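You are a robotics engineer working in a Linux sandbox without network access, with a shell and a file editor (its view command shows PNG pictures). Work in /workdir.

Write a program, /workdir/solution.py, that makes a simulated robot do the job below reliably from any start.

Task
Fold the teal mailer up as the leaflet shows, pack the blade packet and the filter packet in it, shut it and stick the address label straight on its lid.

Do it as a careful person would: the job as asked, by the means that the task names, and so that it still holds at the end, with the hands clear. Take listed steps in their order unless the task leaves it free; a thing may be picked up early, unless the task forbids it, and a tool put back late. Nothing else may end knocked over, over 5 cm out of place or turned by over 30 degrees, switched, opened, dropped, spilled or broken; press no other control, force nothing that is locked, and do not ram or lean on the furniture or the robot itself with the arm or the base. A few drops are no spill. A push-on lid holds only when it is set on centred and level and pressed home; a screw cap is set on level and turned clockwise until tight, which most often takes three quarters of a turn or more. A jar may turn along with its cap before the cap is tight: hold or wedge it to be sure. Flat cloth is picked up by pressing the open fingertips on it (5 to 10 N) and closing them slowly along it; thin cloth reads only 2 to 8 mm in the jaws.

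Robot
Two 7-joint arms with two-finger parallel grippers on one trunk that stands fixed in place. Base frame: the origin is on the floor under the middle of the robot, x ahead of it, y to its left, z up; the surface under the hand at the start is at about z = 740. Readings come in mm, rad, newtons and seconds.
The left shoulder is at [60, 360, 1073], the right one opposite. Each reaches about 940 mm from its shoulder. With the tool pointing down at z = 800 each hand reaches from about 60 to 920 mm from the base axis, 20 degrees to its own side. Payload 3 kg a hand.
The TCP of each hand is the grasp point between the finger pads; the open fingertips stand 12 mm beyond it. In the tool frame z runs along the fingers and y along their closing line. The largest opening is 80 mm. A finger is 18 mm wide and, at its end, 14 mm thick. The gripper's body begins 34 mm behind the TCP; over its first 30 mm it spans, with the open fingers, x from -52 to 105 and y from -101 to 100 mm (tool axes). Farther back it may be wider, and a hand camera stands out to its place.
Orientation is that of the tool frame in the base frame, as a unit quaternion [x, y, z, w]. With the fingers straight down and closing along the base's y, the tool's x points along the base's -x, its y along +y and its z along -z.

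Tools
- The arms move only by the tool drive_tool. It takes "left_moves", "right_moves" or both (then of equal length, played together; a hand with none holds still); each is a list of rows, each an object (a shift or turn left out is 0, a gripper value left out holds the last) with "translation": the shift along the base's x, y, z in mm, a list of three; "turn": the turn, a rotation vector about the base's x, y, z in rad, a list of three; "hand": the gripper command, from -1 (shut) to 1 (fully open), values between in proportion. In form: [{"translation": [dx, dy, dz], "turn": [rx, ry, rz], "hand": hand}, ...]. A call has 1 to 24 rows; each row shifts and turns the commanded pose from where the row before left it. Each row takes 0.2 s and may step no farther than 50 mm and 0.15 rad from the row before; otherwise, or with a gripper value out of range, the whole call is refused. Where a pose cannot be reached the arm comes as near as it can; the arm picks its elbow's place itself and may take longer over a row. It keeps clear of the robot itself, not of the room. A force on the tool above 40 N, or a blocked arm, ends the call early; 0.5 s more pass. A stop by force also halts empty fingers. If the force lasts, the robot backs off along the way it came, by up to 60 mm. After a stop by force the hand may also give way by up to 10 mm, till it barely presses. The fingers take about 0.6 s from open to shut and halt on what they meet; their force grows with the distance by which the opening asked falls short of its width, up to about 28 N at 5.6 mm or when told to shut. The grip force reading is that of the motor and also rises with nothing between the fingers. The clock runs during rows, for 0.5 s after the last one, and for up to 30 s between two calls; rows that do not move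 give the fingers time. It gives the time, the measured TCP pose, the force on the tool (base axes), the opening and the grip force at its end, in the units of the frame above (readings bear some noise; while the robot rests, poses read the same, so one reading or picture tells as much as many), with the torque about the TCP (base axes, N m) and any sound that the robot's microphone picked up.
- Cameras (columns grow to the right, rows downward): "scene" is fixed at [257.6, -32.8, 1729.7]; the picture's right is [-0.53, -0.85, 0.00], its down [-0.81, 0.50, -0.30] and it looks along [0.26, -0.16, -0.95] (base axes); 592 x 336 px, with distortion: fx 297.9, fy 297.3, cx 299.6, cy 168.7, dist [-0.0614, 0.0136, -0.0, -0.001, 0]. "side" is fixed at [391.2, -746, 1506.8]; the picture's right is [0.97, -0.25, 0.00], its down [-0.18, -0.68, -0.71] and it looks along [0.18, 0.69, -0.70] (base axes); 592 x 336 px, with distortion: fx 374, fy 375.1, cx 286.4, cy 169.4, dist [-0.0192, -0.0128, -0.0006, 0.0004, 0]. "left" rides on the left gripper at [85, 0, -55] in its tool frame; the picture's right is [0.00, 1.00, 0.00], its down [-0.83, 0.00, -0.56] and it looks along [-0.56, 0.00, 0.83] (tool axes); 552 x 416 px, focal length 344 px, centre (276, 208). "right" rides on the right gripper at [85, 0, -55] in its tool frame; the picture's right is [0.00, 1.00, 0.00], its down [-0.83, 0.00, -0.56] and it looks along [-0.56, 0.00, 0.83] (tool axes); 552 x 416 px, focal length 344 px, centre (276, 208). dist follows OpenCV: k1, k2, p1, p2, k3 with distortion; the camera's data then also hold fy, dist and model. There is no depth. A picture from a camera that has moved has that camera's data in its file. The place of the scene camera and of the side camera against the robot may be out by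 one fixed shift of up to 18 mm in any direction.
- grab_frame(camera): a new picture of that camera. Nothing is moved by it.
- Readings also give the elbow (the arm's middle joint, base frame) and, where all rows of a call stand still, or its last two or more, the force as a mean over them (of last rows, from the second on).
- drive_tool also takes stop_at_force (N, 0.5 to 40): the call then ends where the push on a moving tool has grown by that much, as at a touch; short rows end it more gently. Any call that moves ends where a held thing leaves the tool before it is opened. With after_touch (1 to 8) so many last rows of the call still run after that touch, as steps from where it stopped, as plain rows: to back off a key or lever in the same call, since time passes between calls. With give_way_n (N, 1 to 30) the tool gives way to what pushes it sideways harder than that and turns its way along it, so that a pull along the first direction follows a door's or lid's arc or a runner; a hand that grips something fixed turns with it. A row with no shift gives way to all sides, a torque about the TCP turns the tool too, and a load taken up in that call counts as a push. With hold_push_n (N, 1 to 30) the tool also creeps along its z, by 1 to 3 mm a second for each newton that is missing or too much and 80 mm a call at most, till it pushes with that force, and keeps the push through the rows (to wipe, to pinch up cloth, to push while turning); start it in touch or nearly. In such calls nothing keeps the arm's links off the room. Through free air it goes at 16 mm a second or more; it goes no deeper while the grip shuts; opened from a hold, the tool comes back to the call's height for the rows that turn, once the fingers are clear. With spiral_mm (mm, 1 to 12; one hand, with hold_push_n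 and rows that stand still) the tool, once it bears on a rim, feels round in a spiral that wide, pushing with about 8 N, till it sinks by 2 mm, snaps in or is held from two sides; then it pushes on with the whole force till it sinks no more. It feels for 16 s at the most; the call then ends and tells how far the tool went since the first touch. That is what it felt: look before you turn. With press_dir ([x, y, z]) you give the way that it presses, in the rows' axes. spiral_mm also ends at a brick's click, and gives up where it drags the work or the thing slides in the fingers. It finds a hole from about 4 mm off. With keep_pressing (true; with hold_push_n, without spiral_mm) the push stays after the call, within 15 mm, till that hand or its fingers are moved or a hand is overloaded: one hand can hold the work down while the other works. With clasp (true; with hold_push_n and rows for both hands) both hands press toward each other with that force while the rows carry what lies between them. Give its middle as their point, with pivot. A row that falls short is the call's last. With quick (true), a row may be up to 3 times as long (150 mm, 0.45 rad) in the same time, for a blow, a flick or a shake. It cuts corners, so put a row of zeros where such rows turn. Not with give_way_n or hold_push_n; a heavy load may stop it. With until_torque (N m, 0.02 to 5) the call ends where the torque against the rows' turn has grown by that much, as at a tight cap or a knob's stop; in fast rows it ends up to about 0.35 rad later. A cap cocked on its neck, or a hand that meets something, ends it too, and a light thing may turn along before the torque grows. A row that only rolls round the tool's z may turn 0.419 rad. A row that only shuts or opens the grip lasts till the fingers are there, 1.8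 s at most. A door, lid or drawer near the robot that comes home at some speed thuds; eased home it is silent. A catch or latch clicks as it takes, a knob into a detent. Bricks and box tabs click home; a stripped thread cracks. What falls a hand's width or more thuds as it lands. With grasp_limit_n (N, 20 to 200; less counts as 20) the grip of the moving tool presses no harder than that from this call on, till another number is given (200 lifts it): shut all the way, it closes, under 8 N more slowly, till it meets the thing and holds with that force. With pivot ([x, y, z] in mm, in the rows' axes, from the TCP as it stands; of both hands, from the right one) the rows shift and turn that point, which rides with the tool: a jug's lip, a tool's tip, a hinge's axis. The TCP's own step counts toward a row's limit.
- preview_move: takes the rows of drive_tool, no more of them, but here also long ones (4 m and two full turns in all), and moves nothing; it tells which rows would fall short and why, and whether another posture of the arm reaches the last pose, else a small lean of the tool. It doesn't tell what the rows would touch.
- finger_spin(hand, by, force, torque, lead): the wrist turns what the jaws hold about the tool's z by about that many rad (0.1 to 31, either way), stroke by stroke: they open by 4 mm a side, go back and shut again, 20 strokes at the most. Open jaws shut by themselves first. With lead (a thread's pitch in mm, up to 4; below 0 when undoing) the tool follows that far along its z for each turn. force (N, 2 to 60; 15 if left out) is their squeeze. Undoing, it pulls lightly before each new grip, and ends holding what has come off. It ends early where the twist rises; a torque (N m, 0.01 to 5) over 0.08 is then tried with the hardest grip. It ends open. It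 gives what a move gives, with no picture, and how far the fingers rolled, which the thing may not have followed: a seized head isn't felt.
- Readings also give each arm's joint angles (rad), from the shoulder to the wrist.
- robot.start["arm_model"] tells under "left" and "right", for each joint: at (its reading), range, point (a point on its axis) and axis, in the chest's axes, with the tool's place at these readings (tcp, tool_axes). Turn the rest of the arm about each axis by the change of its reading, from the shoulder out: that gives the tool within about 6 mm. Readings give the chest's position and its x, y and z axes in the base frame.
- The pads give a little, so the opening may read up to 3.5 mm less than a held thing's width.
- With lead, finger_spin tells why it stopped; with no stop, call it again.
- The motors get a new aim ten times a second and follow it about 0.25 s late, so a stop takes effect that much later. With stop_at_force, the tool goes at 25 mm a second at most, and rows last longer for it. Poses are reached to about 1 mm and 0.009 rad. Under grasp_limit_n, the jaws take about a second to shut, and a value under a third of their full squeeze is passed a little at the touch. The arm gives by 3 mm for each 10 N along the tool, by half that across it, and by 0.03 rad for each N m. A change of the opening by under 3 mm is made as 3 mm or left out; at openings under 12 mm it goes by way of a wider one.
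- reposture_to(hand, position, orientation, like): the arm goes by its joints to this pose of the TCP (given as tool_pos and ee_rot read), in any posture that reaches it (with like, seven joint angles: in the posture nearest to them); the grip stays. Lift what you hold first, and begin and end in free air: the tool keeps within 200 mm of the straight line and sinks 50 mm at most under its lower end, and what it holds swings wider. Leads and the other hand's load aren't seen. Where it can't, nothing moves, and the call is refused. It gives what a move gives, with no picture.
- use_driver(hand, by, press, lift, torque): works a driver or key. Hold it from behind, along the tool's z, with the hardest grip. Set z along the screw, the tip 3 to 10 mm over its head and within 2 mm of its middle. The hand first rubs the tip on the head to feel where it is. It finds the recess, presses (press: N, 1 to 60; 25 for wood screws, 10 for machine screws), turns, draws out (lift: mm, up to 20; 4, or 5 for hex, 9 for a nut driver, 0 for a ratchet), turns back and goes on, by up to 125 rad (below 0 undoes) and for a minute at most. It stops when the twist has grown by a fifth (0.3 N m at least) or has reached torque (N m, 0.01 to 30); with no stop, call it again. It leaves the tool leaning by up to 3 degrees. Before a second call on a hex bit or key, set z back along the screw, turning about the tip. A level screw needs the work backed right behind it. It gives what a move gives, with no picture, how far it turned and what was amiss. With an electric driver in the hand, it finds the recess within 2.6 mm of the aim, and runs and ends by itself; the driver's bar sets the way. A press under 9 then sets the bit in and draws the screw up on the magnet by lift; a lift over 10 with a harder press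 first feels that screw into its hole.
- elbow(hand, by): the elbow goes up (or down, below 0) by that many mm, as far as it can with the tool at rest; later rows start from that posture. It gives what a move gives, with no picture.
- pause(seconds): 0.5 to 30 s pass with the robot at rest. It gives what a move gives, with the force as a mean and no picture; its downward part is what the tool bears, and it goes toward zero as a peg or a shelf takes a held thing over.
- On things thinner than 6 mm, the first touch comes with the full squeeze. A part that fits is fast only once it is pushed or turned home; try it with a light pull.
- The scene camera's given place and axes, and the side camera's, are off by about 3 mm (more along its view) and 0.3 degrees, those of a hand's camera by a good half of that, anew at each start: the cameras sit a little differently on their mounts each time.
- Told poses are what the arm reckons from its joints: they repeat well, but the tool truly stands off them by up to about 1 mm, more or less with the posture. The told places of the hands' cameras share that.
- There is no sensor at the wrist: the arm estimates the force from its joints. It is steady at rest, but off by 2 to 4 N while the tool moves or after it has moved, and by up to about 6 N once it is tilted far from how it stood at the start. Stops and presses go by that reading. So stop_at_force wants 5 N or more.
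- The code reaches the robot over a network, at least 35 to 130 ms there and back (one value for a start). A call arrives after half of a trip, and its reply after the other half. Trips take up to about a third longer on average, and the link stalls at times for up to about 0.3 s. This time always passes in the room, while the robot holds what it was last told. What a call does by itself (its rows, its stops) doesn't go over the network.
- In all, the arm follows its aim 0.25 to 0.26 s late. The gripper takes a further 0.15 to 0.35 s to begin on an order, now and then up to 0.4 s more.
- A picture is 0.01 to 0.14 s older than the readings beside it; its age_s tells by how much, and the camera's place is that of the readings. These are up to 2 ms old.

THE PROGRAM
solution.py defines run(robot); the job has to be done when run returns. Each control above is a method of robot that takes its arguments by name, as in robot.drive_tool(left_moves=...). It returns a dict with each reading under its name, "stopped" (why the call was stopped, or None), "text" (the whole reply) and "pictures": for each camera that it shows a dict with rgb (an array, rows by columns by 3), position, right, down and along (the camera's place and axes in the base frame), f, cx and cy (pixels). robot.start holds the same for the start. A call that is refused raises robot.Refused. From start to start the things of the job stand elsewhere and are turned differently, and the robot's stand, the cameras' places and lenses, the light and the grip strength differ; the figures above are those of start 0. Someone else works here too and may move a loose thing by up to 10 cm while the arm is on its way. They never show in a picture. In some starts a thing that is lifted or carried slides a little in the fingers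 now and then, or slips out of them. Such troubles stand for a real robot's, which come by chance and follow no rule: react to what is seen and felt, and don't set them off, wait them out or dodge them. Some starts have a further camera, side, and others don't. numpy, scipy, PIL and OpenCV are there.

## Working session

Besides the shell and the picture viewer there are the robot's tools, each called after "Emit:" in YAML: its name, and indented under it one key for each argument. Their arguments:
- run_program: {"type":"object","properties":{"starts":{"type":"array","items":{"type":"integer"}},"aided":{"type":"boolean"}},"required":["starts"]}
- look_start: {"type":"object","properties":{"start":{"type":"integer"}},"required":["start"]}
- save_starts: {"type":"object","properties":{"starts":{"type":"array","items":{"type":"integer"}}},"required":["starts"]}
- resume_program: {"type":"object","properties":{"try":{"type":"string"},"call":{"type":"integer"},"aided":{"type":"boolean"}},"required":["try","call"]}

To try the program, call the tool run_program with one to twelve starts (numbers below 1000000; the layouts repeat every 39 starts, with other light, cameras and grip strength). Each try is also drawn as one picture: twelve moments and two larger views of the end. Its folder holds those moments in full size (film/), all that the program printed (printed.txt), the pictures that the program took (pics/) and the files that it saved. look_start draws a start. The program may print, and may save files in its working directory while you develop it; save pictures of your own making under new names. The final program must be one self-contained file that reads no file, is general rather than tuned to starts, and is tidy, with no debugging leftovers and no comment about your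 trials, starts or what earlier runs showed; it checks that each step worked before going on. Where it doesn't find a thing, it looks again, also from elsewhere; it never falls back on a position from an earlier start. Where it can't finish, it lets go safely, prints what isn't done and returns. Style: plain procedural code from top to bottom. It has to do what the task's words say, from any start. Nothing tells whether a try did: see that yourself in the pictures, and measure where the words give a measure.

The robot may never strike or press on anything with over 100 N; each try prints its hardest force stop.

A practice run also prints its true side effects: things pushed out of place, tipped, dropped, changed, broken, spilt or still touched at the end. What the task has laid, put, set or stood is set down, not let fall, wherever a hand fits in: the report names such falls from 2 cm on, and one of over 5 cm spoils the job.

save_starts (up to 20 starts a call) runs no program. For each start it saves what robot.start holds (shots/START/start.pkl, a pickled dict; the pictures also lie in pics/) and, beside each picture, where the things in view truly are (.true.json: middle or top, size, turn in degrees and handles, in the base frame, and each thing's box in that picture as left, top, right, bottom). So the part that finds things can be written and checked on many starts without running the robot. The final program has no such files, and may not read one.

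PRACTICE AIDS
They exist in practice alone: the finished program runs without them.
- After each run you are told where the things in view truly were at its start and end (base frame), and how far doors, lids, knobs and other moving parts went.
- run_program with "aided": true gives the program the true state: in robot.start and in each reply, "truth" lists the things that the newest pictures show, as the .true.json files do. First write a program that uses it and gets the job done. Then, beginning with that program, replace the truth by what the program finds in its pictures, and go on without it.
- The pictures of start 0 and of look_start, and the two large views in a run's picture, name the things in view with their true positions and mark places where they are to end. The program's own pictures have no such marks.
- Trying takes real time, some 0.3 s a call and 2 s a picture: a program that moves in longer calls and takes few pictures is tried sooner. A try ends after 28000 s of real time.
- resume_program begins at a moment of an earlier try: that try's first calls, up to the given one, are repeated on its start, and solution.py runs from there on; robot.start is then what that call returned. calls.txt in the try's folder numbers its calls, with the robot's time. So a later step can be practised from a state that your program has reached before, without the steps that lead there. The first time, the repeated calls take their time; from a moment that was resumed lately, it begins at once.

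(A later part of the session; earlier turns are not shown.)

```bash
cd /workdir && cat src/b_vision.py; tools/L 063_start163 470 520 260
```

```text
# ---------------------------------------------------------------- reading the pictures

def colour_balance(view):
    """The gains that give the table the same hue in all pictures; without the table in view, the last ones."""
    xs = np.arange(S['edge'] + 15, S['edge'] + 380, 6) if 'edge' in S else np.arange(480, 660, 6)
    r, g, b = plan(view['rgb'], view, xs, np.arange(-450, 450, 6), 0).reshape(-1, 3).T.astype(float)
    table = (r > 70) & (r < 250) & (b < 0.93 * r) & (g > 0.6 * r) & (g < 1.05 * r)
    if table.sum() > 100:
        red, blue = np.median([r[table] / g[table], b[table] / g[table]], axis=1)
        S['balance'][view['hand']] = np.float32([1.11 / red, 1, 0.78 / blue])
    return S['balance'][view['hand']]


def read_blank(views):
    """Find the flat blank, and from its place in the several views how each camera sits on its mount."""
    def shape(values, view):
        shift = across_view(view, values[3:].reshape(2, 2)[HANDS.index(view['hand'])])
        return [face + shift for face in mailer_shape(np.r_[values[:3], np.zeros(len(FOLDS))], view)]

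    S['mount'] = dict.fromkeys(HANDS, vec(0, 0))
    views = with_clues(views, teal)
    values = search(shape, vec(580, -20, 0, 0, 0, 0, 0), views, 260, np.arange(-180, 180, 5), CARD, 5)
    values, match = refine(shape, values, [20, 20, 10, 2, 2, 2, 2], views)
    S['match'] = match
    if match < 0.6:
        raise Trouble('the flat blank is not to be seen')
    S['pose']['mailer'], S['mount'] = values[:3], dict(zip(HANDS, values[3:].reshape(2, 2)))


def read_edge(views):
    """The table's front edge is the last line along y, coming from the floor, at which the colour jumps."""
    xs, ys, jumps = np.arange(STAND + 40, 540, 0.5), np.arange(-420, 480, 4), []
    for view in with_clues(views, teal):
        bare = cv2.erode(view['seen'] * (view['clue'] < 0), np.ones((9, 9), np.uint8))
        colours = plan(np.log(view['rgb'] + np.float32(20)), view, xs, ys, 0)
        jump = np.abs(colours[:, 6:] - colours[:, :-6]).sum(2)
        jumps.append(np.where(plan(bare, view, xs[3:-3], ys, 0) > 0.99, jump, np.nan))
    jumps, xs = np.ma.median(np.ma.masked_invalid(np.vstack(jumps)), axis=0).filled(0), xs[3:-3]
    if jumps.max() < 0.25:
        raise Trouble("the table's edge is not to be seen")
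    jumps *= np.abs(xs - xs[jumps >= 0.25][-1]) < 7
    S['edge'] = np.average(xs, weights=np.maximum(jumps - jumps.max() / 2, 0))


def read_label(views, guess, reach):
    """Find the dark feeder, and the label that sticks out of it towards the robot."""
    feeder = search(block(120, 118, 0, 75), guess, with_clues(views, dark), reach, np.arange(-132, -47, 12), 40, 4)
    guess = vec(feeder[0] - 40, feeder[1], -90)
    label = fit_block([block(50, 75, 75, 75)], guess, with_clues(views, label_white), 60, 60)
    if label is None:
        raise Trouble('the label is not to be seen')
    S['pose']['label'], S['pose']['feeder'] = label, vec(*placed(label, [(0, 45)])[0], label[2])


def read_packet(name, views, guess, reach):
    faces = mailer_shape(np.r_[S['pose']['mailer'], [S['folds'][name] for name in FOLDS]], views[0])
    walls = [np.maximum(face, (-np.inf, -np.inf, TABLE + 21)) for face in faces if face[:, 2].max() > TABLE + 25]
    views = with_clues(views, white_or_green if name == 'blade' else orange, walls)
    pose = fit_block(packet_shapes(name), guess, views, reach, 90)
    if pose is None:
        raise Trouble(f'the {name} packet is not to be seen')
    S['pose'][name] = pose


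def read_clutter(views):
    """Points (x, y, height) on whatever else is on the left of the table; a later view overrules an earlier one.

    Thin things count as low, thick ones as tall, and those that stand at the back as leaning on the wall."""
    xs, ys = np.arange(S['edge'] + 8, S['edge'] + 520, 2), np.arange(-100, 640, 2)
    x, y = np.meshgrid(xs, ys)
    at_back = x > S['edge'] + 385
    other = at_back | (y > 300)
    for view in with_clues(views, wood):
        faces = mailer_shape(np.r_[S['pose']['mailer'], np.zeros(len(FOLDS))], view)
        faces += [face for name in PACKETS for face in packet_shapes(name)[0](S['pose'][name], view)]
        ours = cv2.dilate(filled(view['clue'].shape, [project(view, p) for p in faces]), np.ones((13, 13), np.uint8))
        strange = plan(np.float32((view['clue'] <= 0) > ours), view, xs, ys, 0) > 0.4
        other = np.where(plan(view['seen'], view, xs, ys, 0) > 0.99, strange, other)
    tall = cv2.morphologyEx(np.uint8(other), cv2.MORPH_OPEN, np.ones((13, 13), np.uint8)) > 0
    leaning = tall & at_back & ~tall[:, [np.searchsorted(xs, S['edge'] + 375)]]
    heights = np.select([x > S['edge'] + 495, leaning, tall, other], [300, 15 + 4.4 * leaning.cumsum(1), 64, 13])
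    heights = cv2.dilate(heights, np.ones((3, 3), np.uint8))
    S['clutter'] = np.dstack([x, y, heights])[::3, ::3][heights[::3, ::3] > 0]


def read_mailer(views, reach, turn):
    fit = fit_mailer(S['pose']['mailer'], S['folds'], S['hoped'], views, reach, turn)
    if fit is None:
        raise Trouble('the mailer is not to be seen')
    S['pose']['mailer'], S['hoped'] = fit[0], {}
    S['folds'].update(fit[1])


# ---------------------------------------------------------------- looking

def photograph(hand):
    picture = S['robot'].grab_frame(camera=hand)['pictures'][hand]
    view = {**picture, 'hand': hand, 'gap': float(reading(hand, 'finger_gap'))}
    return {**view, 'balance': colour_balance(view)}


def stand_by(hand, x, y, out=240):
    """Take a hand up to its own side of this place, with its camera looking at it."""
    R = tool(OUTWARD[hand] * 90)
    repose(hand, (vec(np.clip(x, 430, 600), y + OUTWARD[hand] * out, TABLE + 322), R), LOOKING)


def views_from_both_sides(x, y):
    rise(HANDS)
    for hand in HANDS:
        stand_by(hand, x, y)
    move({hand: shifted(hand, gap=80) for hand in HANDS}, rest=3)
    S['views'] = [photograph(hand) for hand in HANDS]
    return S['views']


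def view_from_above(hand, x, y):
    use_frame((0, 0, 0))
    R = tool(-OUTWARD[hand] * 90, 34, OUTWARD[hand] * 90)
    repose(hand, at(vec(x, y, 440) + R.apply(FINGERTIP - CAMERA_PLACE), R), SURVEYING)
    grip(hand, 80)
    return photograph(hand)


def survey(x):
    left, right = (view_from_above(hand, x, OUTWARD[hand] * 370) for hand in HANDS)
    views = [left, right] + views_from_both_sides(x - 60, 0)
    read_blank(views)
    read_edge(views)
    read_label([right], vec(S['edge'] + 280, -350, -90), 180)
    for name in PACKETS:
        read_packet(name, [left, views[2]], vec(S['edge'] + 240, 240, 0), 220)
    read_clutter([views[2], left])


def look():
    """Photograph the mailer from both sides and bring its pose and folds up to date."""
    def attempt(place):
        x, y, reach, turn = place
        read_mailer(views_from_both_sides(x, y), reach, turn)

    use_frame(S['pose']['mailer'])
    x, y, _ = to_base((0, 45 if (S['folds'] | S['hoped'])['lid'] < 45 else 0, 0))
    half_turn = 85 if S['folds']['lid'] > 60 else 180
    from_any([(x, y, 120, 40), (x + 30, y, 200, half_turn), (S['edge'] + 190, S['lane'], 300, half_turn)], attempt)
    use_frame(S['pose']['mailer'])


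def look_for_packet(name):
    """Find a packet in the last look at the mailer, or else from above."""
    def attempt(place):
        views = S['views'] if place is None else [view_from_above('left', *place)]
        read_packet(name, views, S['pose'][name], 60 if place is None else 330)

    x, y = min(S['edge'] + 200, 620), S['pose'][name][1]
    from_any([None, (x, max(y, 60)), (x - 70, max(y - 150, 20)), (x + 30, max(y + 150, 330))], attempt)


def check_still_there():
    before = S['pose']['mailer']
    read_mailer([photograph(hand) for hand in HANDS], 120, 30)
    moved, S['pose']['mailer'] = S['pose']['mailer'] - before, before
    if np.linalg.norm(moved[:2]) > 9 or abs(wrap(moved[2])) > 4:
        raise Trouble('the mailer has been moved')


def look_at_label():
    def attempt(step):
        x, y, _ = S['pose']['feeder']
        use_frame((0, 0, 0))
        repose('right', at(vec(x - 90, y, 210) + step, tool(180)), OVER_FEEDER)
        grip('right', 80)
        read_label([photograph('right')], S['pose']['feeder'], 130)

    from_any([(0, 0, 0), (-30, 60, 40), (20, -40, 80)], attempt)
    return S['pose']['label']


def label_place():
    """Where the label is to lie on the lid, with its far end towards the back wall."""
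    mailer = S['pose']['mailer']
    return vec(*placed(mailer, [(20, 1)])[0], mailer[2] - 180)


def label_on_lid():
    """The label's pose on the lid in the last look, or None."""
    return fit_block([block(50, 75, 60, 60)], label_place(), with_clues(S['views'], label_white), 44, 42)


def read_held_label(view):
    """How far (u, v, turn) the label has slid from where it hangs in the right hand when all is well, or None."""
    def shape(slide, view):
        flat = np.c_[placed(slide, rectangle(-25, 25, -37.5, 37.5)), np.zeros(4)]
        return [to_base(about_u(-44).apply(flat) + (0, 9, 143))]

    views = with_clues([view], label_white)
    fits = [refine(shape, vec(u, v, turn), [8, 8, 12], views) for u in (-6, 6) for v in (-4, 4) for turn in (-12, 12)]
    slide, match = max(fits, key=lambda fit: fit[1])
    S['match'] = match
    return slide if match > 0.4 else None


# ---------------------------------------------------------------- room for the hand

def grid(u0, u1, v0, v1, z):
    u, v = np.meshgrid(np.linspace(u0, u1, int((u1 - u0) / 7) + 2), np.linspace(v0, v1, int((v1 - v0) / 7) + 2))
    return np.c_[u.ravel(), v.ravel(), np.full(u.size, z)]


def at_pose(pose, points):
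    return np.c_[placed(pose, points[:, :2]), points[:, 2]]


def packet_points(name, height):
    length, width = PACKETS[name]
    return grid(-length / 2, length / 2, -width / 2, width / 2, height)


def hand_points(gap):
    """Points on the underside of a hand, from the middle of its fingertips, in tool axes."""
    wrist = [(45 * np.cos(a), 45 * np.sin(a), -back) for a in np.arange(0, 6.2, 0.4) for back in (112, 170, 230)]
    return np.vstack([grid(-10, 10, gap / 2, gap / 2 + 14, 0), grid(-10, 10, -gap / 2 - 14, -gap / 2, 0),
                      grid(-10, 10, gap / 2 + 26, gap / 2 + 26, -34), grid(-10, 10, -gap / 2 - 26, -gap / 2 - 26, -34),
                      grid(-12, 12, -95, 95, -46), grid(-21, 21, -103, 103, -55), grid(-52, -24, -20, 20, -50),
                      grid(68, 106, -16, 16, -54), wrist])


def surroundings(name):
    """Points (x, y, height) on everything but this packet."""
    other, = set(PACKETS) - {name}
    card = []
    for panel, (R, t) in panel_frames(S['folds']).items():
        outline = np.float32(PANELS[panel][3])
        (u0, v0), (u1, v1) = outline.min(0), outline.max(0)
        card += [t + R @ p + raised(CARD / 2) for p in grid(u0, u1, v0, v1, 0)
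                 if cv2.pointPolygonTest(outline, tuple(p[:2]), True) > -1]
    return np.vstack([S['clutter'], at_pose(S['pose'][other], packet_points(other, 18)),
                      at_pose(S['pose']['mailer'], np.array(card))])


def clearance(points, things):
    """How far these points stay beside or above the things, up to 14 mm; height counts threefold."""
    low, high = points.min(0)[:2] - 14, points.max(0)[:2] + 14
    things = things[((things[:, :2] > low) & (things[:, :2] < high)).all(1)]
    gaps = np.maximum(cdist(points[:, :2], things[:, :2]) - 3, 3 * (points[:, 2:] - things[:, 2]))
    return gaps.min(initial=14) - 0.02 * (gaps < 0).sum()


def holds(name, plain):
    """Ways to take a packet: the fingertips' place on it, the tool's turn and lean, its opening, and a drawback."""
    packing_turn = 0 if name == 'blade' else 90
    turns = [packing_turn] if plain or name == 'blade' else [90, 0]
    shifts = [0] if plain or name == 'filter' else [0, 28, -28]
    return [{'spot': vec(shift, 0, 6 + abs(lean) / 9), 'turn': turn + flip, 'lean': (lean, turn),
             'gap': min(80, PACKETS[name][turn == 0] + spare),
             'drawback': abs(shift) / 14 + abs(lean) / 5 + (24 - spare) / 4}
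            for turn in turns for flip in (0, 180) for shift in shifts for spare in (24, 14)
            for lean in ([0] if plain else [0, 18, -18])]


def drags():
    """Ways to put the shut fingertips on top of a packet, in the same terms."""
    return [{'spot': vec(0, 0, 17 + lean / 6), 'turn': turn, 'lean': (lean, turn + towards), 'gap': 0,
             'drawback': lean / 5} for turn in range(0, 360, 20) for lean, towards in
            [(0, 0), (15, 0), (15, 90), (15, 180), (15, 270)]]


def camera_azimuth(pose, hold):
    return (pose[2] + hold['turn'] + 45) % 360 - 45


def room_for(hold, pose, things):
    """The clearance of the left hand when it holds a packet at this pose; none where its wrist can't turn so far."""
    if not 20 < camera_azimuth(pose, hold) < 250:
        return -99
    hand = tool(hold['turn'], *hold['lean']).apply(hand_points(hold['gap'])) + hold['spot']
    return clearance(at_pose(pose, hand), things)


def best_hold(ways, pose, things):
    """Of these ways to hold a packet, the one that leaves most room, and that room."""
    rated = [(hold, room_for(hold, pose, things)) for hold in ways]
    return max(rated, key=lambda pair: pair[1] - pair[0]['drawback'] - abs(camera_azimuth(pose, pair[0]) - 135) / 200)


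def roomier_spot(name, hold):
    """A pose near a packet to which it can be dragged with this hold, and where it is easiest to grip."""
    things, pose = surroundings(name), S['pose'][name]

    def room(step):
        on_way = [min(clearance(at_pose(pose + k * step, packet_points(name, 0)), things) + 6,
                      room_for(hold, pose + k * step, things)) for k in (0.3, 0.6, 1)]
        off_edge = pose[0] + step[0] - S['edge'] - 60
        return min(*on_way, off_edge, best_hold(holds(name, False), pose + step, things)[1]) - step[0] / 100

    return pose + max((about_z(a).apply([far, 0, 0]) for a in range(0, 360, 30) for far in (45, 90)), key=room)


def free_spot(name, hold):
    """A pose beside the lane at which a packet can be set down with this hold and be taken up again for packing."""
    things, best = surroundings(name), (3, None)
    yaw = 180 if hold['turn'] in (0, 270) else 0
    xs = S['edge'] + np.arange(75, 300, 12)
    for y in S['lane'] + np.arange(262, 420, 12):
        for x in xs if name == 'blade' else xs[::-1]:
            pose = vec(x, y, yaw)
            room = clearance(at_pose(pose, packet_points(name, 0)), things)
            if room > best[0]:
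                room = min(room, room_for(hold, pose, things) + 4, best_hold(holds(name, True), pose, things)[1] + 4)
                best = max(best, (room, pose), key=lambda pair: pair[0])
    if best[1] is None:
        raise Trouble(f'there is no room for the {name} packet')
    return best[1]
470 969s lay_label/peel_label:1628 | r(-1 -22 75) F(-1 -2 -3) g24.4 | box(-392 129) y87 z1 t0 | fe+=90 be+=90 o+=90 t+=90 i+=89 w+=89 o-=9
471 970s lay_label/peel_label:1629 | r(-0 -22 83) F(-0 -0 -6) g24.4 | box(-392 129) y87 z1 t0 | fe+=90 be+=90 o+=90 t+=90 i+=89 w+=89 t-=8
472 973s peel_label/grip:307 | r(-0 -22 83) F(-1 -0 -6) g0.4 | box(-392 129) y87 z1 t0 | fe+=90 be+=90 o+=90 t+=90 i+=89 w+=89 t-=80 
473 979s lay_label/peel_label:1632 | r(-1 -9 125) F(0 0 -2) g0.4 | box(-392 129) y87 z1 t0 | fe+=90 be+=90 o+=90 t+=90 i+=89 w+=89 t-=80 
474 980s lay_label/peel_label:1632 | r(-1 -10 124) F(0 0 -2) g0.4 | box(-392 129) y87 z1 t0 | fe+=90 be+=90 o+=90 t+=90 i+=89 w+=89 t-=80 
475 980s lay_label/peel_label:1633 | r(-1 -10 200) F(1 2 -3) g0.4 | box(-393 128) y86 z1 t0 | fe+=90 be+=90 o+=90 t+=90 i+=89 w+=89 
476 983s from_any/attempt:323 | l(-30 60 200) F(0 -1 2) g79.6 | box(21 2) y87 z1 t0 | fr=89 li=92 tu=88 fe+=90 be+=90 o+=90 t+=90 i+=89 w+=8
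483 985s from_any/attempt:323 | l(-30 60 200) F(1 -2 2) g79.6 | box(21 2) y87 z1 t0 | fr=89 li=92 tu=88 fe+=90 be+=90 o+=90 t+=90 i+=89 w+=8
490 987s from_any/attempt:323 | l(-30 60 200) F(1 -2 2) g79.6 | box(21 2) y87 z1 t0 | fr=89 li=92 tu=88 fe+=90 be+=90 o+=90 t+=90 i+=89 w+=8
497 989s from_any/attempt:323 | l(-30 60 201) F(0 -1 1) g79.6 | box(21 2) y87 z1 t0 | fr=89 li=92 tu=88 fe+=90 be+=90 o+=90 t+=90 i+=89 w+=8
504 991s from_any/attempt:323 | l(-30 60 199) F(-1 -1 2) g79.6 | box(21 2) y87 z1 t0 | fr=89 li=92 tu=88 fe+=90 be+=90 o+=90 t+=90 i+=89 w+=
511 993s from_any/attempt:323 | l(-30 60 199) F(0 -2 2) g79.6 | box(21 2) y87 z1 t0 | fr=89 li=92 tu=88 fe+=90 be+=90 o+=90 t+=90 i+=89 w+=8
```

```bash
cd /workdir && cat tools/L; grep -n "^47[0-9] \|^48[0-4] " runs/063_start163/log.txt | cut -c1-420; cat runs/063_start163/printed.txt | tail -20; cat src/a_fit.py
```

```text
#!/bin/bash
awk -v a=$2 -v b=$3 '$1>=a && $1<=b' /workdir/runs/$1/log.txt | sed 's/ q[-0-9.,]*//g' | cut -c1-${4:-190}
451:470 969s lay_label/peel_label:1628 | r(-1 -22 75) F(-1 -2 -3) g24.4 q-0.0,0.4,-0.2,2.4,2.1,0.7,-1.1 | box(-392 129) y87 z1 t0 | fe+=90 be+=90 o+=90 t+=90 i+=89 w+=89 o-=9
452:471 970s lay_label/peel_label:1629 | r(-0 -22 83) F(-0 -0 -6) g24.4 q-0.0,0.3,-0.2,2.4,2.1,0.7,-1.1 | box(-392 129) y87 z1 t0 | fe+=90 be+=90 o+=90 t+=90 i+=89 w+=89 t-=8
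453:472 973s peel_label/grip:307 | r(-0 -22 83) F(-1 -0 -6) g0.4 q-0.0,0.3,-0.2,2.4,2.1,0.7,-1.1 | box(-392 129) y87 z1 t0 | fe+=90 be+=90 o+=90 t+=90 i+=89 w+=89 t-=80 
454:473 979s lay_label/peel_label:1632 | r(-1 -9 125) F(0 0 -2) g0.4 q-0.0,0.2,-0.2,2.4,2.0,0.6,-1.0 | box(-392 129) y87 z1 t0 | fe+=90 be+=90 o+=90 t+=90 i+=89 w+=89 t-=80 
455:474 980s lay_label/peel_label:1632 | r(-1 -10 124) F(0 0 -2) g0.4 q-0.0,0.2,-0.2,2.4,2.0,0.6,-1.0 | box(-392 129) y87 z1 t0 | fe+=90 be+=90 o+=90 t+=90 i+=89 w+=89 t-=80 
456:475 980s lay_label/peel_label:1633 | r(-1 -10 200) F(1 2 -3) g0.4 q-0.0,0.0,-0.2,2.5,1.8,0.5,-0.7 | box(-393 128) y86 z1 t0 | fe+=90 be+=90 o+=90 t+=90 i+=89 w+=89 
457:476 983s from_any/attempt:323 | l(-30 60 200) F(0 -1 2) g79.6 q0.3,0.9,0.3,1.1,0.0,1.7,-2.6 | box(21 2) y87 z1 t0 | fr=89 li=92 tu=88 fe+=90 be+=90 o+=90 t+=90 i+=89 w+=8
458:483 985s from_any/attempt:323 | l(-30 60 200) F(1 -2 2) g79.6 q0.3,0.9,0.3,1.1,0.0,1.7,-2.6 | box(21 2) y87 z1 t0 | fr=89 li=92 tu=88 fe+=90 be+=90 o+=90 t+=90 i+=89 w+=8
11 18s edge 364 [ 492. -181.  -78.] e(-0 -1 -0) mount [ 0.8 -0.9] [-1.9  1.9]
16 30s blade unseen m0.42
27 50s blade unseen m0.00
29 52s blade [616. 197. -43.] e(0 -0 -0) m0.69
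264 572s fold_ears (550 -40 90)   fe+=85 be+=78 w+:94/84
326 696s fold_ears (552 -42 90)  m0.72 be+=90 fe-=85 be-=78 w+:94/84
340 721s bring (550 15 90)  m0.68  w+:94/84
   ! 358 fold_side/roll_flap:1354 stopped in row 2 (right hand): the held thing left the tool; 
Trouble with locking the right side wall: stopped in row 2 (right hand): the held thing left the tool
Stopped (gave up on laying the label on). Not done: labelling it.

# ---------------------------------------------------------------- fitting shapes to pictures
# A shape is a function of its parameters (x, y, yaw, ...) and of a view that gives flat polygons in the base
# frame. It is fitted to views that carry a 'clue' image: +1 where the colour is the thing's, -1 where it is not.

def project(view, points):
    d = points - view['position']
    flat = np.stack([d @ view['right'], d @ view['down']], -1) / np.maximum(d @ view['along'], 1)[..., None]
    return flat * view['f'] + (view['cx'] - 0.5, view['cy'] - 0.5)


def sample(image, pixels):
    pixels = pixels.astype(np.float32)
    return cv2.remap(image, pixels[..., 0], pixels[..., 1], cv2.INTER_LINEAR)


def filled(size, outlines):
    mask = np.zeros(size[:2], np.uint8)
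    for outline in outlines:
        cv2.fillPoly(mask, [np.round(np.clip(outline, -9000, 9000) * 16).astype(np.int32)], 1, shift=4)
    return mask


def past_fingers(view):
    """1 where a hand's camera sees past its own fingers, else 0."""
    camera = {**view, 'position': CAMERA_PLACE, 'right': vec(0, 1, 0), 'down': vec(-0.83, 0, -0.56),
              'along': vec(-0.56, 0, 0.83)}
    rings = [[(x, view['gap'] / 2 + y, z) for x in (-wide, wide) for y in (-3, thick)]
             for z, wide, thick in ((13, 9, 15), (-6, 11, 17), (-34, 13, 30))]
    pieces = [project(camera, np.array(rings[i] + rings[i + 1]) * (1, s, 1)) for i in (0, 1) for s in (1, -1)]
    return 1.0 - filled(view['rgb'].shape, [cv2.convexHull(piece.astype(np.float32)) for piece in pieces])


def across_view(view, shift):
    return shift[0] * view['right'] + shift[1] * view['down']


def remounted(view):
    """The view set right for its camera's mount, whose error is taken as half a shift and half a turn."""
    half = S['mount'][view['hand']] / 2
    cx, cy = (view['cx'], view['cy']) + half * view['f'] / 450
    return {**view, 'position': view['position'] - across_view(view, half), 'cx': cx, 'cy': cy}


def with_clues(views, colour, screens=()):
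    """The views with the clue image that this test of colour gives; the screens are polygons that hide things."""
    marked = []
    for view in views:
        smooth = cv2.GaussianBlur(view['rgb'].astype(np.float32), (0, 0), 0.6)
        clue = np.clip(colour(*(smooth * view['balance']).transpose(2, 0, 1)), -1, 1)
        view = remounted(view)
        seen = np.float32(past_fingers(view) > filled(clue.shape, [project(view, screen) for screen in screens]))
        marked.append({**view, 'seen': seen, 'clue': clue.astype(np.float32) * seen})
    return marked


def plan(image, view, xs, ys, height):
    """An image laid out on a level grid at this height over the table; rows go along y."""
    x, y = np.meshgrid(xs, ys)
    return sample(image, project(view, np.dstack([x, y, np.full(x.shape, TABLE + height)])))


def search(shape, guess, views, reach, yaws, height, cell=3, margin_weight=0.5):
    """The pose within reach of the guess at which the shape best covers the clues, with none just round it."""
    radius = np.ceil(np.linalg.norm(np.vstack(shape(guess, views[0]))[:, :2] - guess[:2], axis=1).max() / cell + 12)
    steps = np.arange(-radius - reach // cell, radius + reach // cell + 1) * cell
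    plans = [plan(view['clue'], view, guess[0] + steps, guess[1] + steps, height) for view in views]
    best = (-np.inf, guess)
    for yaw in yaws:
        turned, total = vec(*guess[:2], yaw, *guess[3:]), 0
        for view, clues in zip(views, plans):
            eye = view['position']
            cast = [eye + (p - eye) * (eye[2] - TABLE - height) / (eye[2] - p[:, 2:]) for p in shape(turned, view)]
            inside = filled([int(2 * radius + 1)] * 2, [(p[:, :2] - guess[:2]) / cell + radius for p in cast])
            pattern = inside - margin_weight * (cv2.dilate(inside, np.ones((7, 7), np.uint8)) - inside)
            total += cv2.matchTemplate(clues, pattern.astype(np.float32), cv2.TM_CCORR)
        _, score, _, place = cv2.minMaxLoc(total)
        if score > best[0]:
            best = (score, vec(*(guess[:2] + (vec(*place) - reach // cell) * cell), *turned[2:]))
    return best[1]


def cover(shape, values, views):
    """The sum of the clues that the shape covers."""
    masks = [filled(view['clue'].shape, [project(view, p) for p in shape(values, view)]) for view in views]
    return sum(cv2.mean(view['clue'], mask)[0] * cv2.countNonZero(mask) for view, mask in zip(views, masks))


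def rim_points(polygons, view, reach):
    """Points on the polygons' rim that are in sight for this reach: their shares of the corners, and their normals."""
    outlines = [project(view, p) for p in polygons]
    pixels, starts = np.vstack(outlines), np.cumsum([0] + [len(p) for p in polygons])
    following = np.concatenate([np.roll(np.arange(a, b), -1) for a, b in zip(starts, starts[1:])])
    sense = np.repeat([np.sign(cv2.contourArea(o.astype(np.float32), True)) for o in outlines], np.diff(starts))
    runs = pixels[following] - pixels
    lengths = np.linalg.norm(runs, axis=1) + 1e-6
    counts = np.ceil(np.minimum(lengths, 600) / 4).astype(int)
    edge, share = np.repeat(np.arange(len(runs)), counts), np.concatenate([(np.arange(n) + 0.5) / n for n in counts])
    corners = np.eye(len(pixels))
    shares = corners[edge] * (1 - share[:, None]) + corners[following[edge]] * share[:, None]
    normals = (runs[:, ::-1] * (1, -1) * (sense / lengths)[:, None])[edge]
    probes = (shares @ pixels)[:, None] + vec(2, -reach - 2, reach + 2)[:, None] * normals[:, None]
    outside = sample(np.float32(filled(view['seen'].shape, outlines)), probes)[:, 0] < 0.4
    on_rim = outside & (sample(view['seen'], probes).min(1) > 0.99)
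    return shares[on_rim], normals[on_rim]


def edge_steps(view, spots, normals, reach):
    """How far out along its normal the clue drops most sharply at each spot, and how sharply (0 to 1)."""
    offsets = np.arange(-reach - 2, reach + 2.1, 0.5)
    probes = spots[:, None] + offsets[:, None] * normals[:, None]
    drop = cv2.filter2D(sample(view['clue'], probes), -1, vec(1, 1, 1, 1, 0, -2, -2, 0, 0)[None] / 8)
    drop, offsets = np.maximum(drop, 0)[:, 4:-4], offsets[4:-4]
    peak = offsets[(drop * (1 - 0.3 * np.abs(offsets) / reach)).argmax(1)]
    near = drop ** 3 * (np.abs(offsets - peak[:, None]) <= 1.5) + 1e-9
    return near @ offsets / near.sum(1), drop.max(1)


def refine(shape, values, spread, views, reaches=(10, 7, 5, 3, 2, 2)):
    """Pull the shape's rim onto the edge of the clues, each value within about its spread of where it was.

    Gives the values and the share of the rim that has found such an edge."""
    start, spread = values, vec(*spread, 0.7)
    for reach in reaches:
        rows, misses, weights = [], [], []
        for view in views:
            shares, normals = rim_points(shape(values, view), view, reach)
            if len(shares) == 0:
                continue
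            spots, *nudged = [shares @ project(view, np.vstack(shape(values + nudge, view)))
                              for nudge in np.eye(len(values) + 1, len(values), -1) * 0.1]
            miss, sharpness = edge_steps(view, spots, normals, reach)
            rows += list(np.c_[((nudged - spots) * normals).sum(2).T / 0.1, np.ones(len(spots))])
            misses += list(miss)
            weights += list(sharpness ** 2)
        if len(rows) < 12:
            return values, 0
        rows, misses, step = np.array(rows), np.array(misses), np.zeros(len(spread))
        for scale in (reach, reach / 2, reach / 3):
            trusted = rows.T * weights / (1 + ((misses - rows @ step) / scale) ** 2) / 2
            step = np.linalg.solve(trusted @ rows + np.diag(spread ** -2),
                                   trusted @ misses + vec(*(start - values), 0) / spread ** 2)
        values = values + step[:-1]
    return values, np.mean((np.array(weights) > 0.15) & (np.abs(misses - rows @ step) < 1.5))


# ---------------------------------------------------------------- the things' shapes and colours

def teal(r, g, b):
    level = np.maximum(g, b)
    return (np.minimum(g, b) - r - 0.22 * level) / (0.22 * level + 5)


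def neutral(r, g, b):
    return np.minimum((b - 0.81 * r) / (0.09 * r + 2), (r - 0.8 * g) / (0.1 * g + 2))


def label_white(r, g, b):
    paper = cv2.morphologyEx(np.minimum(r, b), cv2.MORPH_CLOSE, np.ones((5, 5), np.uint8))
    return np.minimum(neutral(r, g, b), (paper - 105) / 40)


def white_or_green(r, g, b):
    return np.maximum(np.minimum(neutral(r, g, b), (g - 30) / 20), (g - np.maximum(1.2 * r, 1.8 * b)) / (0.15 * g + 5))


def orange(r, g, b):
    return np.minimum.reduce([(r - 1.98 * g + b) / (0.08 * r + 4), (r - g - 8) / 12, (g - 0.24 * r) / (0.08 * r + 2)])


def dark(r, g, b):
    return np.minimum((85 - np.maximum(r, g)) / 25, neutral(r + 2, g + 2, b + 2))


def wood(r, g, b):
    return np.minimum.reduce([(0.83 * r - b) / 8, (b - 0.42 * r) / 8, (g - 0.72 * r) / 8, (1.03 * r - g) / 8])


def block(length, width, foot, top):
    """The shape of a box at a pose; with no height, it is a sheet."""
    def shape(pose, view):
        outline = placed(pose, rectangle(-length / 2, length / 2, -width / 2, width / 2))
        low, high = (np.c_[outline, np.full(4, TABLE + z)] for z in (foot, top))
        return [high] + [np.array([high[i - 1], high[i], low[i], low[i - 1]]) for i in range(4 * (top > foot))]
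    return shape


def rated_block(shape, pose, view):
    """How well a block fits near this pose, and its exact pose; the corner of a larger thing rates low."""
    pose, match = refine(shape, pose, [20, 20, 20], [view], (6, 4, 3, 2))
    faces = shape(pose, view)
    a, b, c, d = faces[0]
    inner = project(view, np.linspace(np.linspace(a, b, 14), np.linspace(d, c, 14), 14)[1:-1, 1:-1])
    shares, normals = rim_points(faces, view, 3)
    if len(shares) == 0 or sample(view['clue'], inner).mean() < 0.12:
        return 0, pose
    overflow = (sample(view['clue'], (shares @ project(view, np.vstack(faces)) + 5 * normals)[None]) > 0.3).mean()
    return (match - overflow) * min(1, sample(view['seen'], inner).mean() / 0.75), pose


def fit_block(shapes, guess, views, reach, turn):
    """The pose of a block within this reach and turn of the guess, by the shape and view that fit best, or None."""
    fits, yaws = [(0, None)], guess[2] + np.arange(-turn, turn + 1, 6)
    for shape, view in product(shapes, views):
        untried, top = np.clip(2 * view['clue'], -1, 1), shape(guess, view)[0][0, 2] - TABLE
        for _ in range(3):
            pose = search(shape, guess, [{**view, 'clue': untried}], reach, yaws, top, 2, 1.2)
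            fits.append(rated_block(shape, pose, view))
            if fits[-1][0] > 0.7:
                break
            untried *= 1 - filled(untried.shape, [project(view, face) for face in shape(pose, view)])
        if fits[-1][0] > 0.88:
            break
    match, pose = max(fits, key=lambda fit: fit[0])
    S['match'] = match
    return pose if match > 0.45 else None


def packet_shapes(name):
    """A packet as a whole, and its top alone, for the sides may take on the table's colour."""
    return [block(*PACKETS[name], foot, 17) for foot in (0, 17)]


def mailer_shape(values, view):
    """The face of each panel that is turned to the camera; the values are the pose and then the folds."""
    turn, faces = about_z(values[2]).as_matrix(), []
    for name, (R, t) in panel_frames(dict(zip(FOLDS, values[3:]))).items():
        R, t = turn @ R, turn @ t + (values[0], values[1], TABLE)
        lift = R[:, 2] * CARD / 2 * np.clip((view['position'] - t) @ R[:, 2] / 10, -1, 1)
        faces.append(t + lift + np.array(PANELS[name][3]) @ R[:, :2].T)
    return faces


def swings():
    """The ways in which the mailer's panels may have moved: which folds go together, and the first one's range."""
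    ways = [({'back': 1, 'lid': -1}, 0, 92), ({'front': 1}, 0, 112), ({'lid': 1}, -96, 93), ({'tuck': 1}, 0, 125)]
    for s in (1, -1):
        ways += [({('outer', s): 1, ('top', s): 1, ('inner', s): 1}, 0, 91), ({('outer', s): 1}, 0, 91),
                 ({('inner', s): 1}, 0, 91), ({('wing', s): 1}, 0, 110),
                 ({('front ear', s): 1}, -42, 110), ({('back ear', s): 1}, -12, 110)]
    return ways


def locked(folds, s):
    outer, top, inner = (folds[name, s] for name in ('outer', 'top', 'inner'))
    return outer > 80 and outer + top + inner > 250


def cut_edge_clue(name, values, views):
    """How well the top of an ear or a wing lies along a line of brown cut card."""
    if name[0] not in ('front ear', 'back ear', 'wing'):
        return 0
    R, t = panel_frames(dict(zip(FOLDS, values[3:])))[name]
    top = np.vstack([np.linspace(*PANELS[name][3][i:i + 2], 12) for i in (3, 4)])
    points = about_z(values[2]).apply(t + top @ R[:, :2].T) + (values[0], values[1], TABLE)
    return 8 * sum(sample(view['lines'], project(view, points)[None]).sum() for view in views)


def best_folds(values, views, moving):
    """Try each swing of the moving panels through its range, and take it where that fits clearly better."""
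    for way, low, high in swings():
        first = next(iter(way))
        if set(way) <= set(moving):
            changes = np.arange(low, high, 4) - values[3 + FOLDS.index(first)]
            changes = np.r_[0, changes[np.abs(changes) > 18]]
            trials = values + changes[:, None] * vec(0, 0, 0, *[way.get(name, 0) for name in FOLDS])
            scores = [cover(mailer_shape, trial, views) + cut_edge_clue(first, trial, views) for trial in trials]
            values = trials[np.argmax(scores - 150 * (changes != 0))]
    return values


def leeway(values, moving):
    """How far the pose and each fold may be from these values; the lid and loose walls have most."""
    folds = dict(zip(FOLDS, values[3:]))
    loose = {'lid'} if locked(folds, 1) or locked(folds, -1) else {'lid', 'back', 'front'}
    return [20, 20, 10] + [4 if name in loose and abs(folds[name]) > 5 else 1.5 if name in moving else 0.05
                           for name in FOLDS]


def fit_mailer(pose, folds, hoped, views, reach, turn):
    """The mailer's pose and folds in these views, or None if it is not within this reach and turn of the pose."""
    views = with_clues(views, teal)
    for view in views:
        view['lines'] = -cv2.erode(view['clue'], np.ones((3, 3), np.uint8))
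    fits = []
    for guess in [folds | hoped] + [folds] * bool(hoped):
        values = vec(*pose, *[guess[name] for name in FOLDS])
        values = search(mailer_shape, values, views, reach, pose[2] + np.arange(-turn, turn + 1, 5), 10)
        for _ in range(2 * bool(hoped)):
            values, _ = refine(mailer_shape, values, leeway(values, hoped), views, (6, 4, 2))
            values = best_folds(values, views, hoped)
        values, match = refine(mailer_shape, values, leeway(values, hoped), views)
        score = cover(mailer_shape, values, views) + sum(cut_edge_clue(name, values, views) for name in hoped)
        fits.append((score - 150 * len(fits), match, values))
    _, match, values = max(fits, key=lambda fit: fit[0])
    S['match'] = match
    if match > 0.45:
        return vec(*values[:2], wrap(values[2])), dict(zip(FOLDS, values[3:]))
```

```bash
cd /workdir && grep -n "^35[0-9] \|^36[0-4] " runs/063_start163/log.txt | sed 's/ q[-0-9.,]*//g' | cut -c1-420; echo; grep -n "^28[2-9] \|^29[0-4] " runs/063_start164/log.txt | sed 's/ q[-0-9.,]*//g' | cut -c1-420;  echo; grep -n "roll_flap" runs/063_start166/log.txt | sed 's/ q[-0-9.,]*//g' | cut -c1-330
```

```text
335:350 741s fold_side/raise_flap:1337 | l(53 -55 36) F(3 2 10) g2.8 | box(1 -2) y90 z2 t0 | fr=90 fe+=90 be+=89 o+=90 t+=90 i+=90 fe-=86 be-=
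336:351 742s raise_flap/press:290 | l(53 -55 36) F(1 1 8) g2.8 | box(1 -2) y90 z2 t0 | fr=90 fe+=90 be+=89 o+=90 t+=90 i+=90 fe-=86 be-=79 o-=
337:352 745s fold_side/raise_flap:1339 | l(53 -55 36) F(1 1 9) g2.8 | r(-103 -8 104) F(-2 -2 -3) g0.0 | box(1 
338:353 748s fold_side/roll_flap:1350 | l(53 -54 36) F(1 1 9) g2.8 | r(-78 -8 68) F(-1 -0 1) g41.6 | box(1 -1)
339:354 751s fold_side/roll_flap:1351 | l(52 -54 36) F(-1 1 8) g2.8 | r(-81 -7 29) F(1 -0 2) g26.2 | box(-0 -1
340:355 752s fold_side/roll_flap:1352 | l(52 -54 36) F(-2 1 8) g2.8 | r(-81 -8 23) F(2 0 4) g26.6 | box(-0 -1)
341:356 754s fold_side/roll_flap:1354 | l(51 -54 36) F(-2 0 8) g2.8 | r(-81 -8 23) F(-0 0 5) g19.6 | box(-1 -1
342:357 755s fold_side/roll_flap:1354 | l(51 -54 36) F(-2 0 8) g2.8 | r(-82 -8 24) F(4 -0 4) g17.2 | box(-1 -1
343:358 757s fold_side/roll_flap:1354 | l(52 -54 36) F(1 2 9) g2.8 | r(-85 -8 20) F(0 -1 -1) g12.0 | box(0 -1)
344:359 759s withdraw/grip:307 | l(52 -54 33) F(0 -1 1) g29.8 | box(0 -1) y90 z1 t0 | fr=90 fe+=90 be+=90 o+=90 t+=90 i+=90 fe-=90 be-=90 o-=9
345:360 760s withdraw/grip:307 | r(-85 -8 20) F(0 -1 -1) g30.4 | box(0 -1) y90 z1 t0 | fr=90 fe+=90 be+=90 o+=90 t+=90 i+=90 fe-=90 be-=90 o-=
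346:361 762s fold_mailer/withdraw:378 | l(87 -53 105) F(1 1 -0) g29.8 | box(0 -1) y90 z1 t0 | fr=90 ba=89 fe+=90 o+=90 t+=90 i+=90 fe-=90 be-=
347:362 763s withdraw/rise:317 | l(88 -53 200) F(-1 0 -0) g29.8 | box(0 -1) y90 z1 t0 | fr=90 ba=89 li=-80 t+=90 i+=90 fe-=90 be-=90 o-=90 t-=
348:363 764s fold_mailer/withdraw:378 | r(-86 -7 99) F(-1 -0 -3) g30.4 | box(0 -1) y90 z1 t0 | fr=90 ba=89 li=-80 tu=103 t+=90 fe-=90 be-=90 o
349:364 766s withdraw/rise:317 | r(-85 -7 200) F(0 -2 -3) g30.4 | box(0 -1) y90 z1 t0 | fe+=90 o+=90 t+=90 i+=90 w+=84 fe-=90 be-=90 o-=90 t-=

267:282 594s fold_side/raise_flap:1339 | l(102 -7 104) F(2 -0 -1) g0.0 | r(-84 54 38) F(2 -2 7) g2.9 | box(-1 
268:283 597s fold_side/roll_flap:1350 | l(77 -8 69) F(3 -0 2) g41.5 | r(-84 54 38) F(1 -1 8) g2.9 | box(-1 -3)
269:284 599s fold_side/roll_flap:1351 | l(81 -8 29) F(-2 1 6) g26.4 | r(-83 54 38) F(1 0 7) g2.9 | box(-0 -2) 
270:285 601s fold_side/roll_flap:1352 | l(80 -8 24) F(-3 1 9) g26.7 | r(-83 54 38) F(1 -0 7) g2.9 | box(-0 -2)
271:286 602s fold_side/roll_flap:1354 | l(80 -8 24) F(-2 3 12) g20.3 | r(-83 54 38) F(2 -2 7) g2.9 | box(-0 -2
272:287 603s fold_side/roll_flap:1354 | l(81 -8 24) F(-5 1 10) g18.0 | r(-83 54 38) F(2 -2 9) g2.9 | box(0 -2)
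273:288 605s fold_side/roll_flap:1354 | l(83 -8 25) F(1 0 -0) g12.5 | r(-83 54 38) F(-1 -2 7) g2.9 | box(-1 -2
274:289 607s withdraw/grip:307 | r(-83 55 35) F(0 -0 -1) g29.9 | box(-1 -2) y90 z1 t0 | fr=87 ba=88 fe+=90 be+=90 o+=90 t+=79 i+=100 w-=91 
275:290 608s withdraw/grip:307 | l(84 -8 25) F(1 0 0) g29.6 | box(-1 -2) y90 z1 t0 | fr=87 ba=88 fe+=90 be+=90 o+=90 t+=79 i+=100 w-=91 
276:291 610s fold_mailer/withdraw:378 | r(-126 57 102) F(1 -1 -1) g29.9 | box(-1 -2) y90 z1 t0 | fr=87 ba=88 fe+=90 be+=90 o+=90 t+=79 i+=100 
277:292 611s withdraw/rise:317 | r(-127 56 200) F(1 -1 -2) g29.9 | box(-1 -2) y90 z1 t0 | fr=87 ba=88 li=-77 fe+=90 be+=90 o+=90 t+=79 i+=100 
278:293 613s fold_mailer/withdraw:378 | l(86 -8 105) F(-0 -1 -1) g29.6 | box(-1 -2) y90 z1 t0 | fr=87 ba=88 li=-77 tu=102 fe+=90 be+=90 o+=90 
279:294 614s withdraw/rise:317 | l(86 -7 200) F(1 0 -1) g29.6 | box(-1 -2) y90 z1 t0 | fr=87 li=-77 tu=102 fe+=90 be+=90 o+=90 t+=79 i+=100 w+

253:266 615s fold_side/roll_flap:1350 | l(77 -9 69) F(1 -1 2) g41.9 | r(-83 54 38) F(-0 2 7) g2.6 | box(-2 -2)
254:267 618s fold_side/roll_flap:1351 | l(82 -9 30) F(-0 1 4) g26.3 | r(-82 55 38) F(-0 2 10) g2.6 | box(-1 -1
255:268 619s fold_side/roll_flap:1352 | l(80 -9 24) F(-3 0 7) g26.5 | r(-82 54 38) F(-1 2 7) g2.6 | box(-1 -1)
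256:269 621s fold_side/roll_flap:1354 | l(80 -8 24) F(-2 3 8) g18.7 | r(-82 55 38) F(1 -0 6) g2.6 | box(0 -1) 
257:270 623s fold_side/roll_flap:1354 | l(84 -9 24) F(2 3 11) g8.8 | r(-82 55 38) F(1 -0 8) g2.6 | box(-0 -0) 
258:271 626s fold_side/roll_flap:1354 | l(84 -9 21) F(1 0 0) g13.0 | r(-83 55 38) F(-1 2 8) g2.6 | box(-0 -0) 
259:272 627s roll_flap/press:290 | l(84 -9 17) F(3 4 12) g13.0 | r(-83 55 38) F(-1 1 6) g2.6 | box(-1 -0) y90 
260:273 629s roll_flap/grip:307 | l(84 -9 16) F(5 4 10) g9.1 | r(-83 55 38) F(-2 1 8) g2.6 | box(-1 -0) y90 z1
261:274 631s roll_flap/press:290 | l(83 -9 16) F(5 4 19) g9.1 | r(-83 55 38) F(-1 0 7) g2.6 | box(-1 -0) y90 z
262:275 633s roll_flap/grip:307 | l(83 -9 16) F(2 0 0) g14.3 | r(-83 55 38) F(-2 1 8) g2.6 | box(-1 0) y90 z2 
263:276 634s roll_flap/press:290 | l(82 -9 14) F(4 6 23) g14.3 | r(-83 55 38) F(-2 -0 6) g2.6 | box(-1 -0) y90
264:277 636s fold_side/roll_flap:1360 | l(82 -10 15) F(2 3 14) g24.2 | r(-83 55 38) F(-1 1 9) g2.6 | box(-1 -0
265:278 637s fold_side/roll_flap:1361 | l(84 -9 89) F(1 -1 -0) g24.2 | r(-83 55 38) F(-1 1 8) g2.6 | box(-1 -0
312:327 744s fold_side/roll_flap:1350 | l(52 -54 35) F(1 -0 10) g2.9 | r(-77 -7 68) F(-3 -1 3) g41.6 | box(-0 
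313:328 746s fold_side/roll_flap:1351 | l(52 -53 35) F(-0 -0 9) g2.9 | r(-82 -7 29) F(0 -1 6) g26.0 | box(-1 -
314:329 748s fold_side/roll_flap:1352 | l(51 -53 35) F(2 2 10) g2.9 | r(-81 -7 23) F(2 0 8) g26.3 | box(-1 -0)
315:330 750s fold_side/roll_flap:1354 | l(51 -53 35) F(-1 -0 8) g2.9 | r(-82 -8 23) F(-2 1 11) g18.7 | box(-1 
316:331 752s fold_side/roll_flap:1354 | l(52 -53 35) F(2 1 8) g2.9 | r(-86 -8 23) F(-4 1 11) g9.1 | box(-1 -1)
317:332 754s fold_side/roll_flap:1354 | l(52 -53 35) F(-0 0 8) g2.9 | r(-85 -7 20) F(-2 0 2) g13.0 | box(-0 -0
318:333 756s roll_flap/press:290 | l(52 -53 35) F(1 1 7) g2.9 | r(-84 -8 17) F(-5 4 13) g13.0 | box(-1 -0) y90
319:334 757s roll_flap/grip:307 | l(52 -53 35) F(1 1 10) g2.9 | r(-86 -8 17) F(-6 3 12) g9.1 | box(-0 -0) y90 
320:335 759s roll_flap/press:290 | l(52 -53 35) F(1 0 8) g2.9 | r(-86 -8 17) F(-8 5 21) g9.1 | box(-0 -0) y90 
321:336 761s roll_flap/grip:307 | l(52 -53 35) F(-1 -2 8) g2.9 | r(-86 -8 17) F(-1 1 1) g14.0 | box(-1 -0) y90
322:337 762s roll_flap/press:290 | l(52 -53 35) F(-1 -3 7) g2.9 | r(-84 -9 15) F(-2 7 21) g14.0 | box(-1 -0) y
323:338 764s fold_side/roll_flap:1360 | l(52 -53 35) F(1 -1 7) g2.9 | r(-85 -9 15) F(0 3 12) g24.2 | box(-1 -0
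324:339 765s fold_side/roll_flap:1361 | l(52 -53 35) F(2 -1 7) g2.9 | r(-86 -8 91) F(-2 1 1) g24.2 | box(-1 -0
```

```bash
cd /workdir && sed -n 474,486p runs/063_start163/calls.txt | cut -c1-500; grep -n "^35[6-9] " runs/063_start163/calls.txt | cut -c1-600; ls runs/063_start163; cat tools/mkdev tools/mkres; cat /tmp/t.py
```

```text
474 979.5 s drive_tool
475 980.5 s drive_tool
476 983.1 s reposture_to
477 984.9 s reposture_to
478 986.9 s reposture_to
479 988.9 s reposture_to
480 991.1 s reposture_to
481 993.0 s reposture_to
356:356 754.0 s drive_tool
357:357 755.4 s drive_tool
358:358 757.0 s drive_tool
359:359 758.8 s drive_tool
calls.txt
film
film.png
log.txt
pics
printed.txt
rec.pkl
solution.py
#!/bin/bash
cd /workdir; cat src/{a_base,a_fit,b_vision,c_steps,d_run,z_dev}.py "$@" > solution.py; python -c "import ast;ast.parse(open('solution.py').read())"; wc -l solution.py
#!/usr/bin/env python
"""mkres RUN N: build a solution that goes on from the look recorded at call N of RUN"""
import sys,pickle,base64,zlib,subprocess; sys.path.insert(0,'/workdir/tools')
from recs import *
R=[r for r in recs(sys.argv[1]) if r['kind']=='mailer' and r['n']<=int(sys.argv[2])]; r=R[-1]; print('state of call',r['n'])
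extra=sys.argv[3] if len(sys.argv)>3 else ''
open('/tmp/res.py','w').write(f'''
import base64, zlib
def survey(x):
    S.update(pickle.loads(zlib.decompress(base64.b64decode({base64.b64encode(zlib.compress(pickle.dumps(r['S'])))!r})))); S['pressing'] = set(); S['holding'] = set(); D['n'] = {sys.argv[2]}
    S['reply'].setdefault('time', 0); S['lane0'] = S['lane']
def choose_lane(): return S['lane0']
def lies_handy(name): return True
{extra}
''')
subprocess.run(['/workdir/tools/mkdev','/tmp/res.py'])

LABS={0: (644.0, -459.0, -93.0), 1: (674.0, -301.0, -92.0), 2: (794.0, -359.0, -73.0), 3: (623.0, -409.0, -62.0), 4: (603.0, -460.0, -69.0), 5: (639.0, -369.0, -85.0), 6: (610.0, -366.0, -86.0), 7: (589.0, -449.0, -64.0), 8: (546.0, -449.0, -92.0), 9: (580.0, -327.0, -100.0), 10: (644.0, -366.0, -69.0), 11: (681.0, -314.0, -114.0), 12: (720.0, -355.0, -81.0), 13: (772.0, -424.0, -116.0), 14: (556.0, -402.0, -95.0), 15: (736.0, -312.0, -100.0), 16: (609.0, -414.0, -80.0), 17: (675.0, -330.0, -61.0), 18: (693.0, -324.0, -94.0), 19: (700.0, -352.0, -98.0), 20: (685.0, -400.0, -108.0), 21: (600.0, -378.0, -93.0), 22: (725.0, -316.0, -62.0), 23: (696.0, -330.0, -90.0), 24: (644.0, -334.0, -117.0), 25: (758.0, -436.0, -58.0), 26: (570.0, -335.0, -83.0), 27: (676.0, -344.0, -109.0), 28: (558.0, -330.0, -114.0), 29: (458.0, -462.0, -66.0), 30: (651.0, -228.0, -112.0), 31: (614.0, -404.0, -94.0), 32: (722.0, -279.0, -65.0), 33: (640.0, -256.0, -54.0), 34: (656.0, -359.0, -112.0), 35: (574.0, -268.0, -89.0), 36: (549.0, -392.0, -101.0), 37: (761.0, -477.0, -78.0), 38: (655.0, -330.0, -88.0)}
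def run(robot):
    S.update(robot=robot, reply=robot.start, aim={}, pressing=set(), clicks=0, pose={}, hoped={}, folds=dict.fromkeys(FOLDS, 0.0))
    take_aim(HANDS); use_frame((0,0,0)); stand_by('left', 530, 0)
    f=open('out.txt','w')
    for k,p in LABS.items():
        S['pose']['label']=vec(*p); use_frame((0,0,0)); x,y=placed(vec(*p),[(0,45)])[0]; n=D['n']
        try:
            repose('right', at(vec(x - 90, y, 210), tool(180)), OVER_FEEDER); use_frame(p)
            R,laying=come_to_label(); q=reading('right','joint angles').round(1); m=D['n']-n
            x,y={0:(535,-40),1:(480,-40),2:(535,60)}[k%3]
            S['pose']['mailer']=vec(x,y,86); use_frame(label_place()); n=D['n']
            repose('right', at(vec(60, -40, 220), R), laying)
            ok=in_reach('right',[at(vec(*w),R) for w in((0,-9,160),(0,-21,70),(0,-55,70),(10,-80,128),(160,-80,238))])
            print(k,p,m,R.apply([0,0,1]).round(1),q,D['n']-n,reading('right','joint angles').round(1),ok,file=f,flush=True)
        except Trouble as t: print(k,p,t,file=f,flush=True)
```

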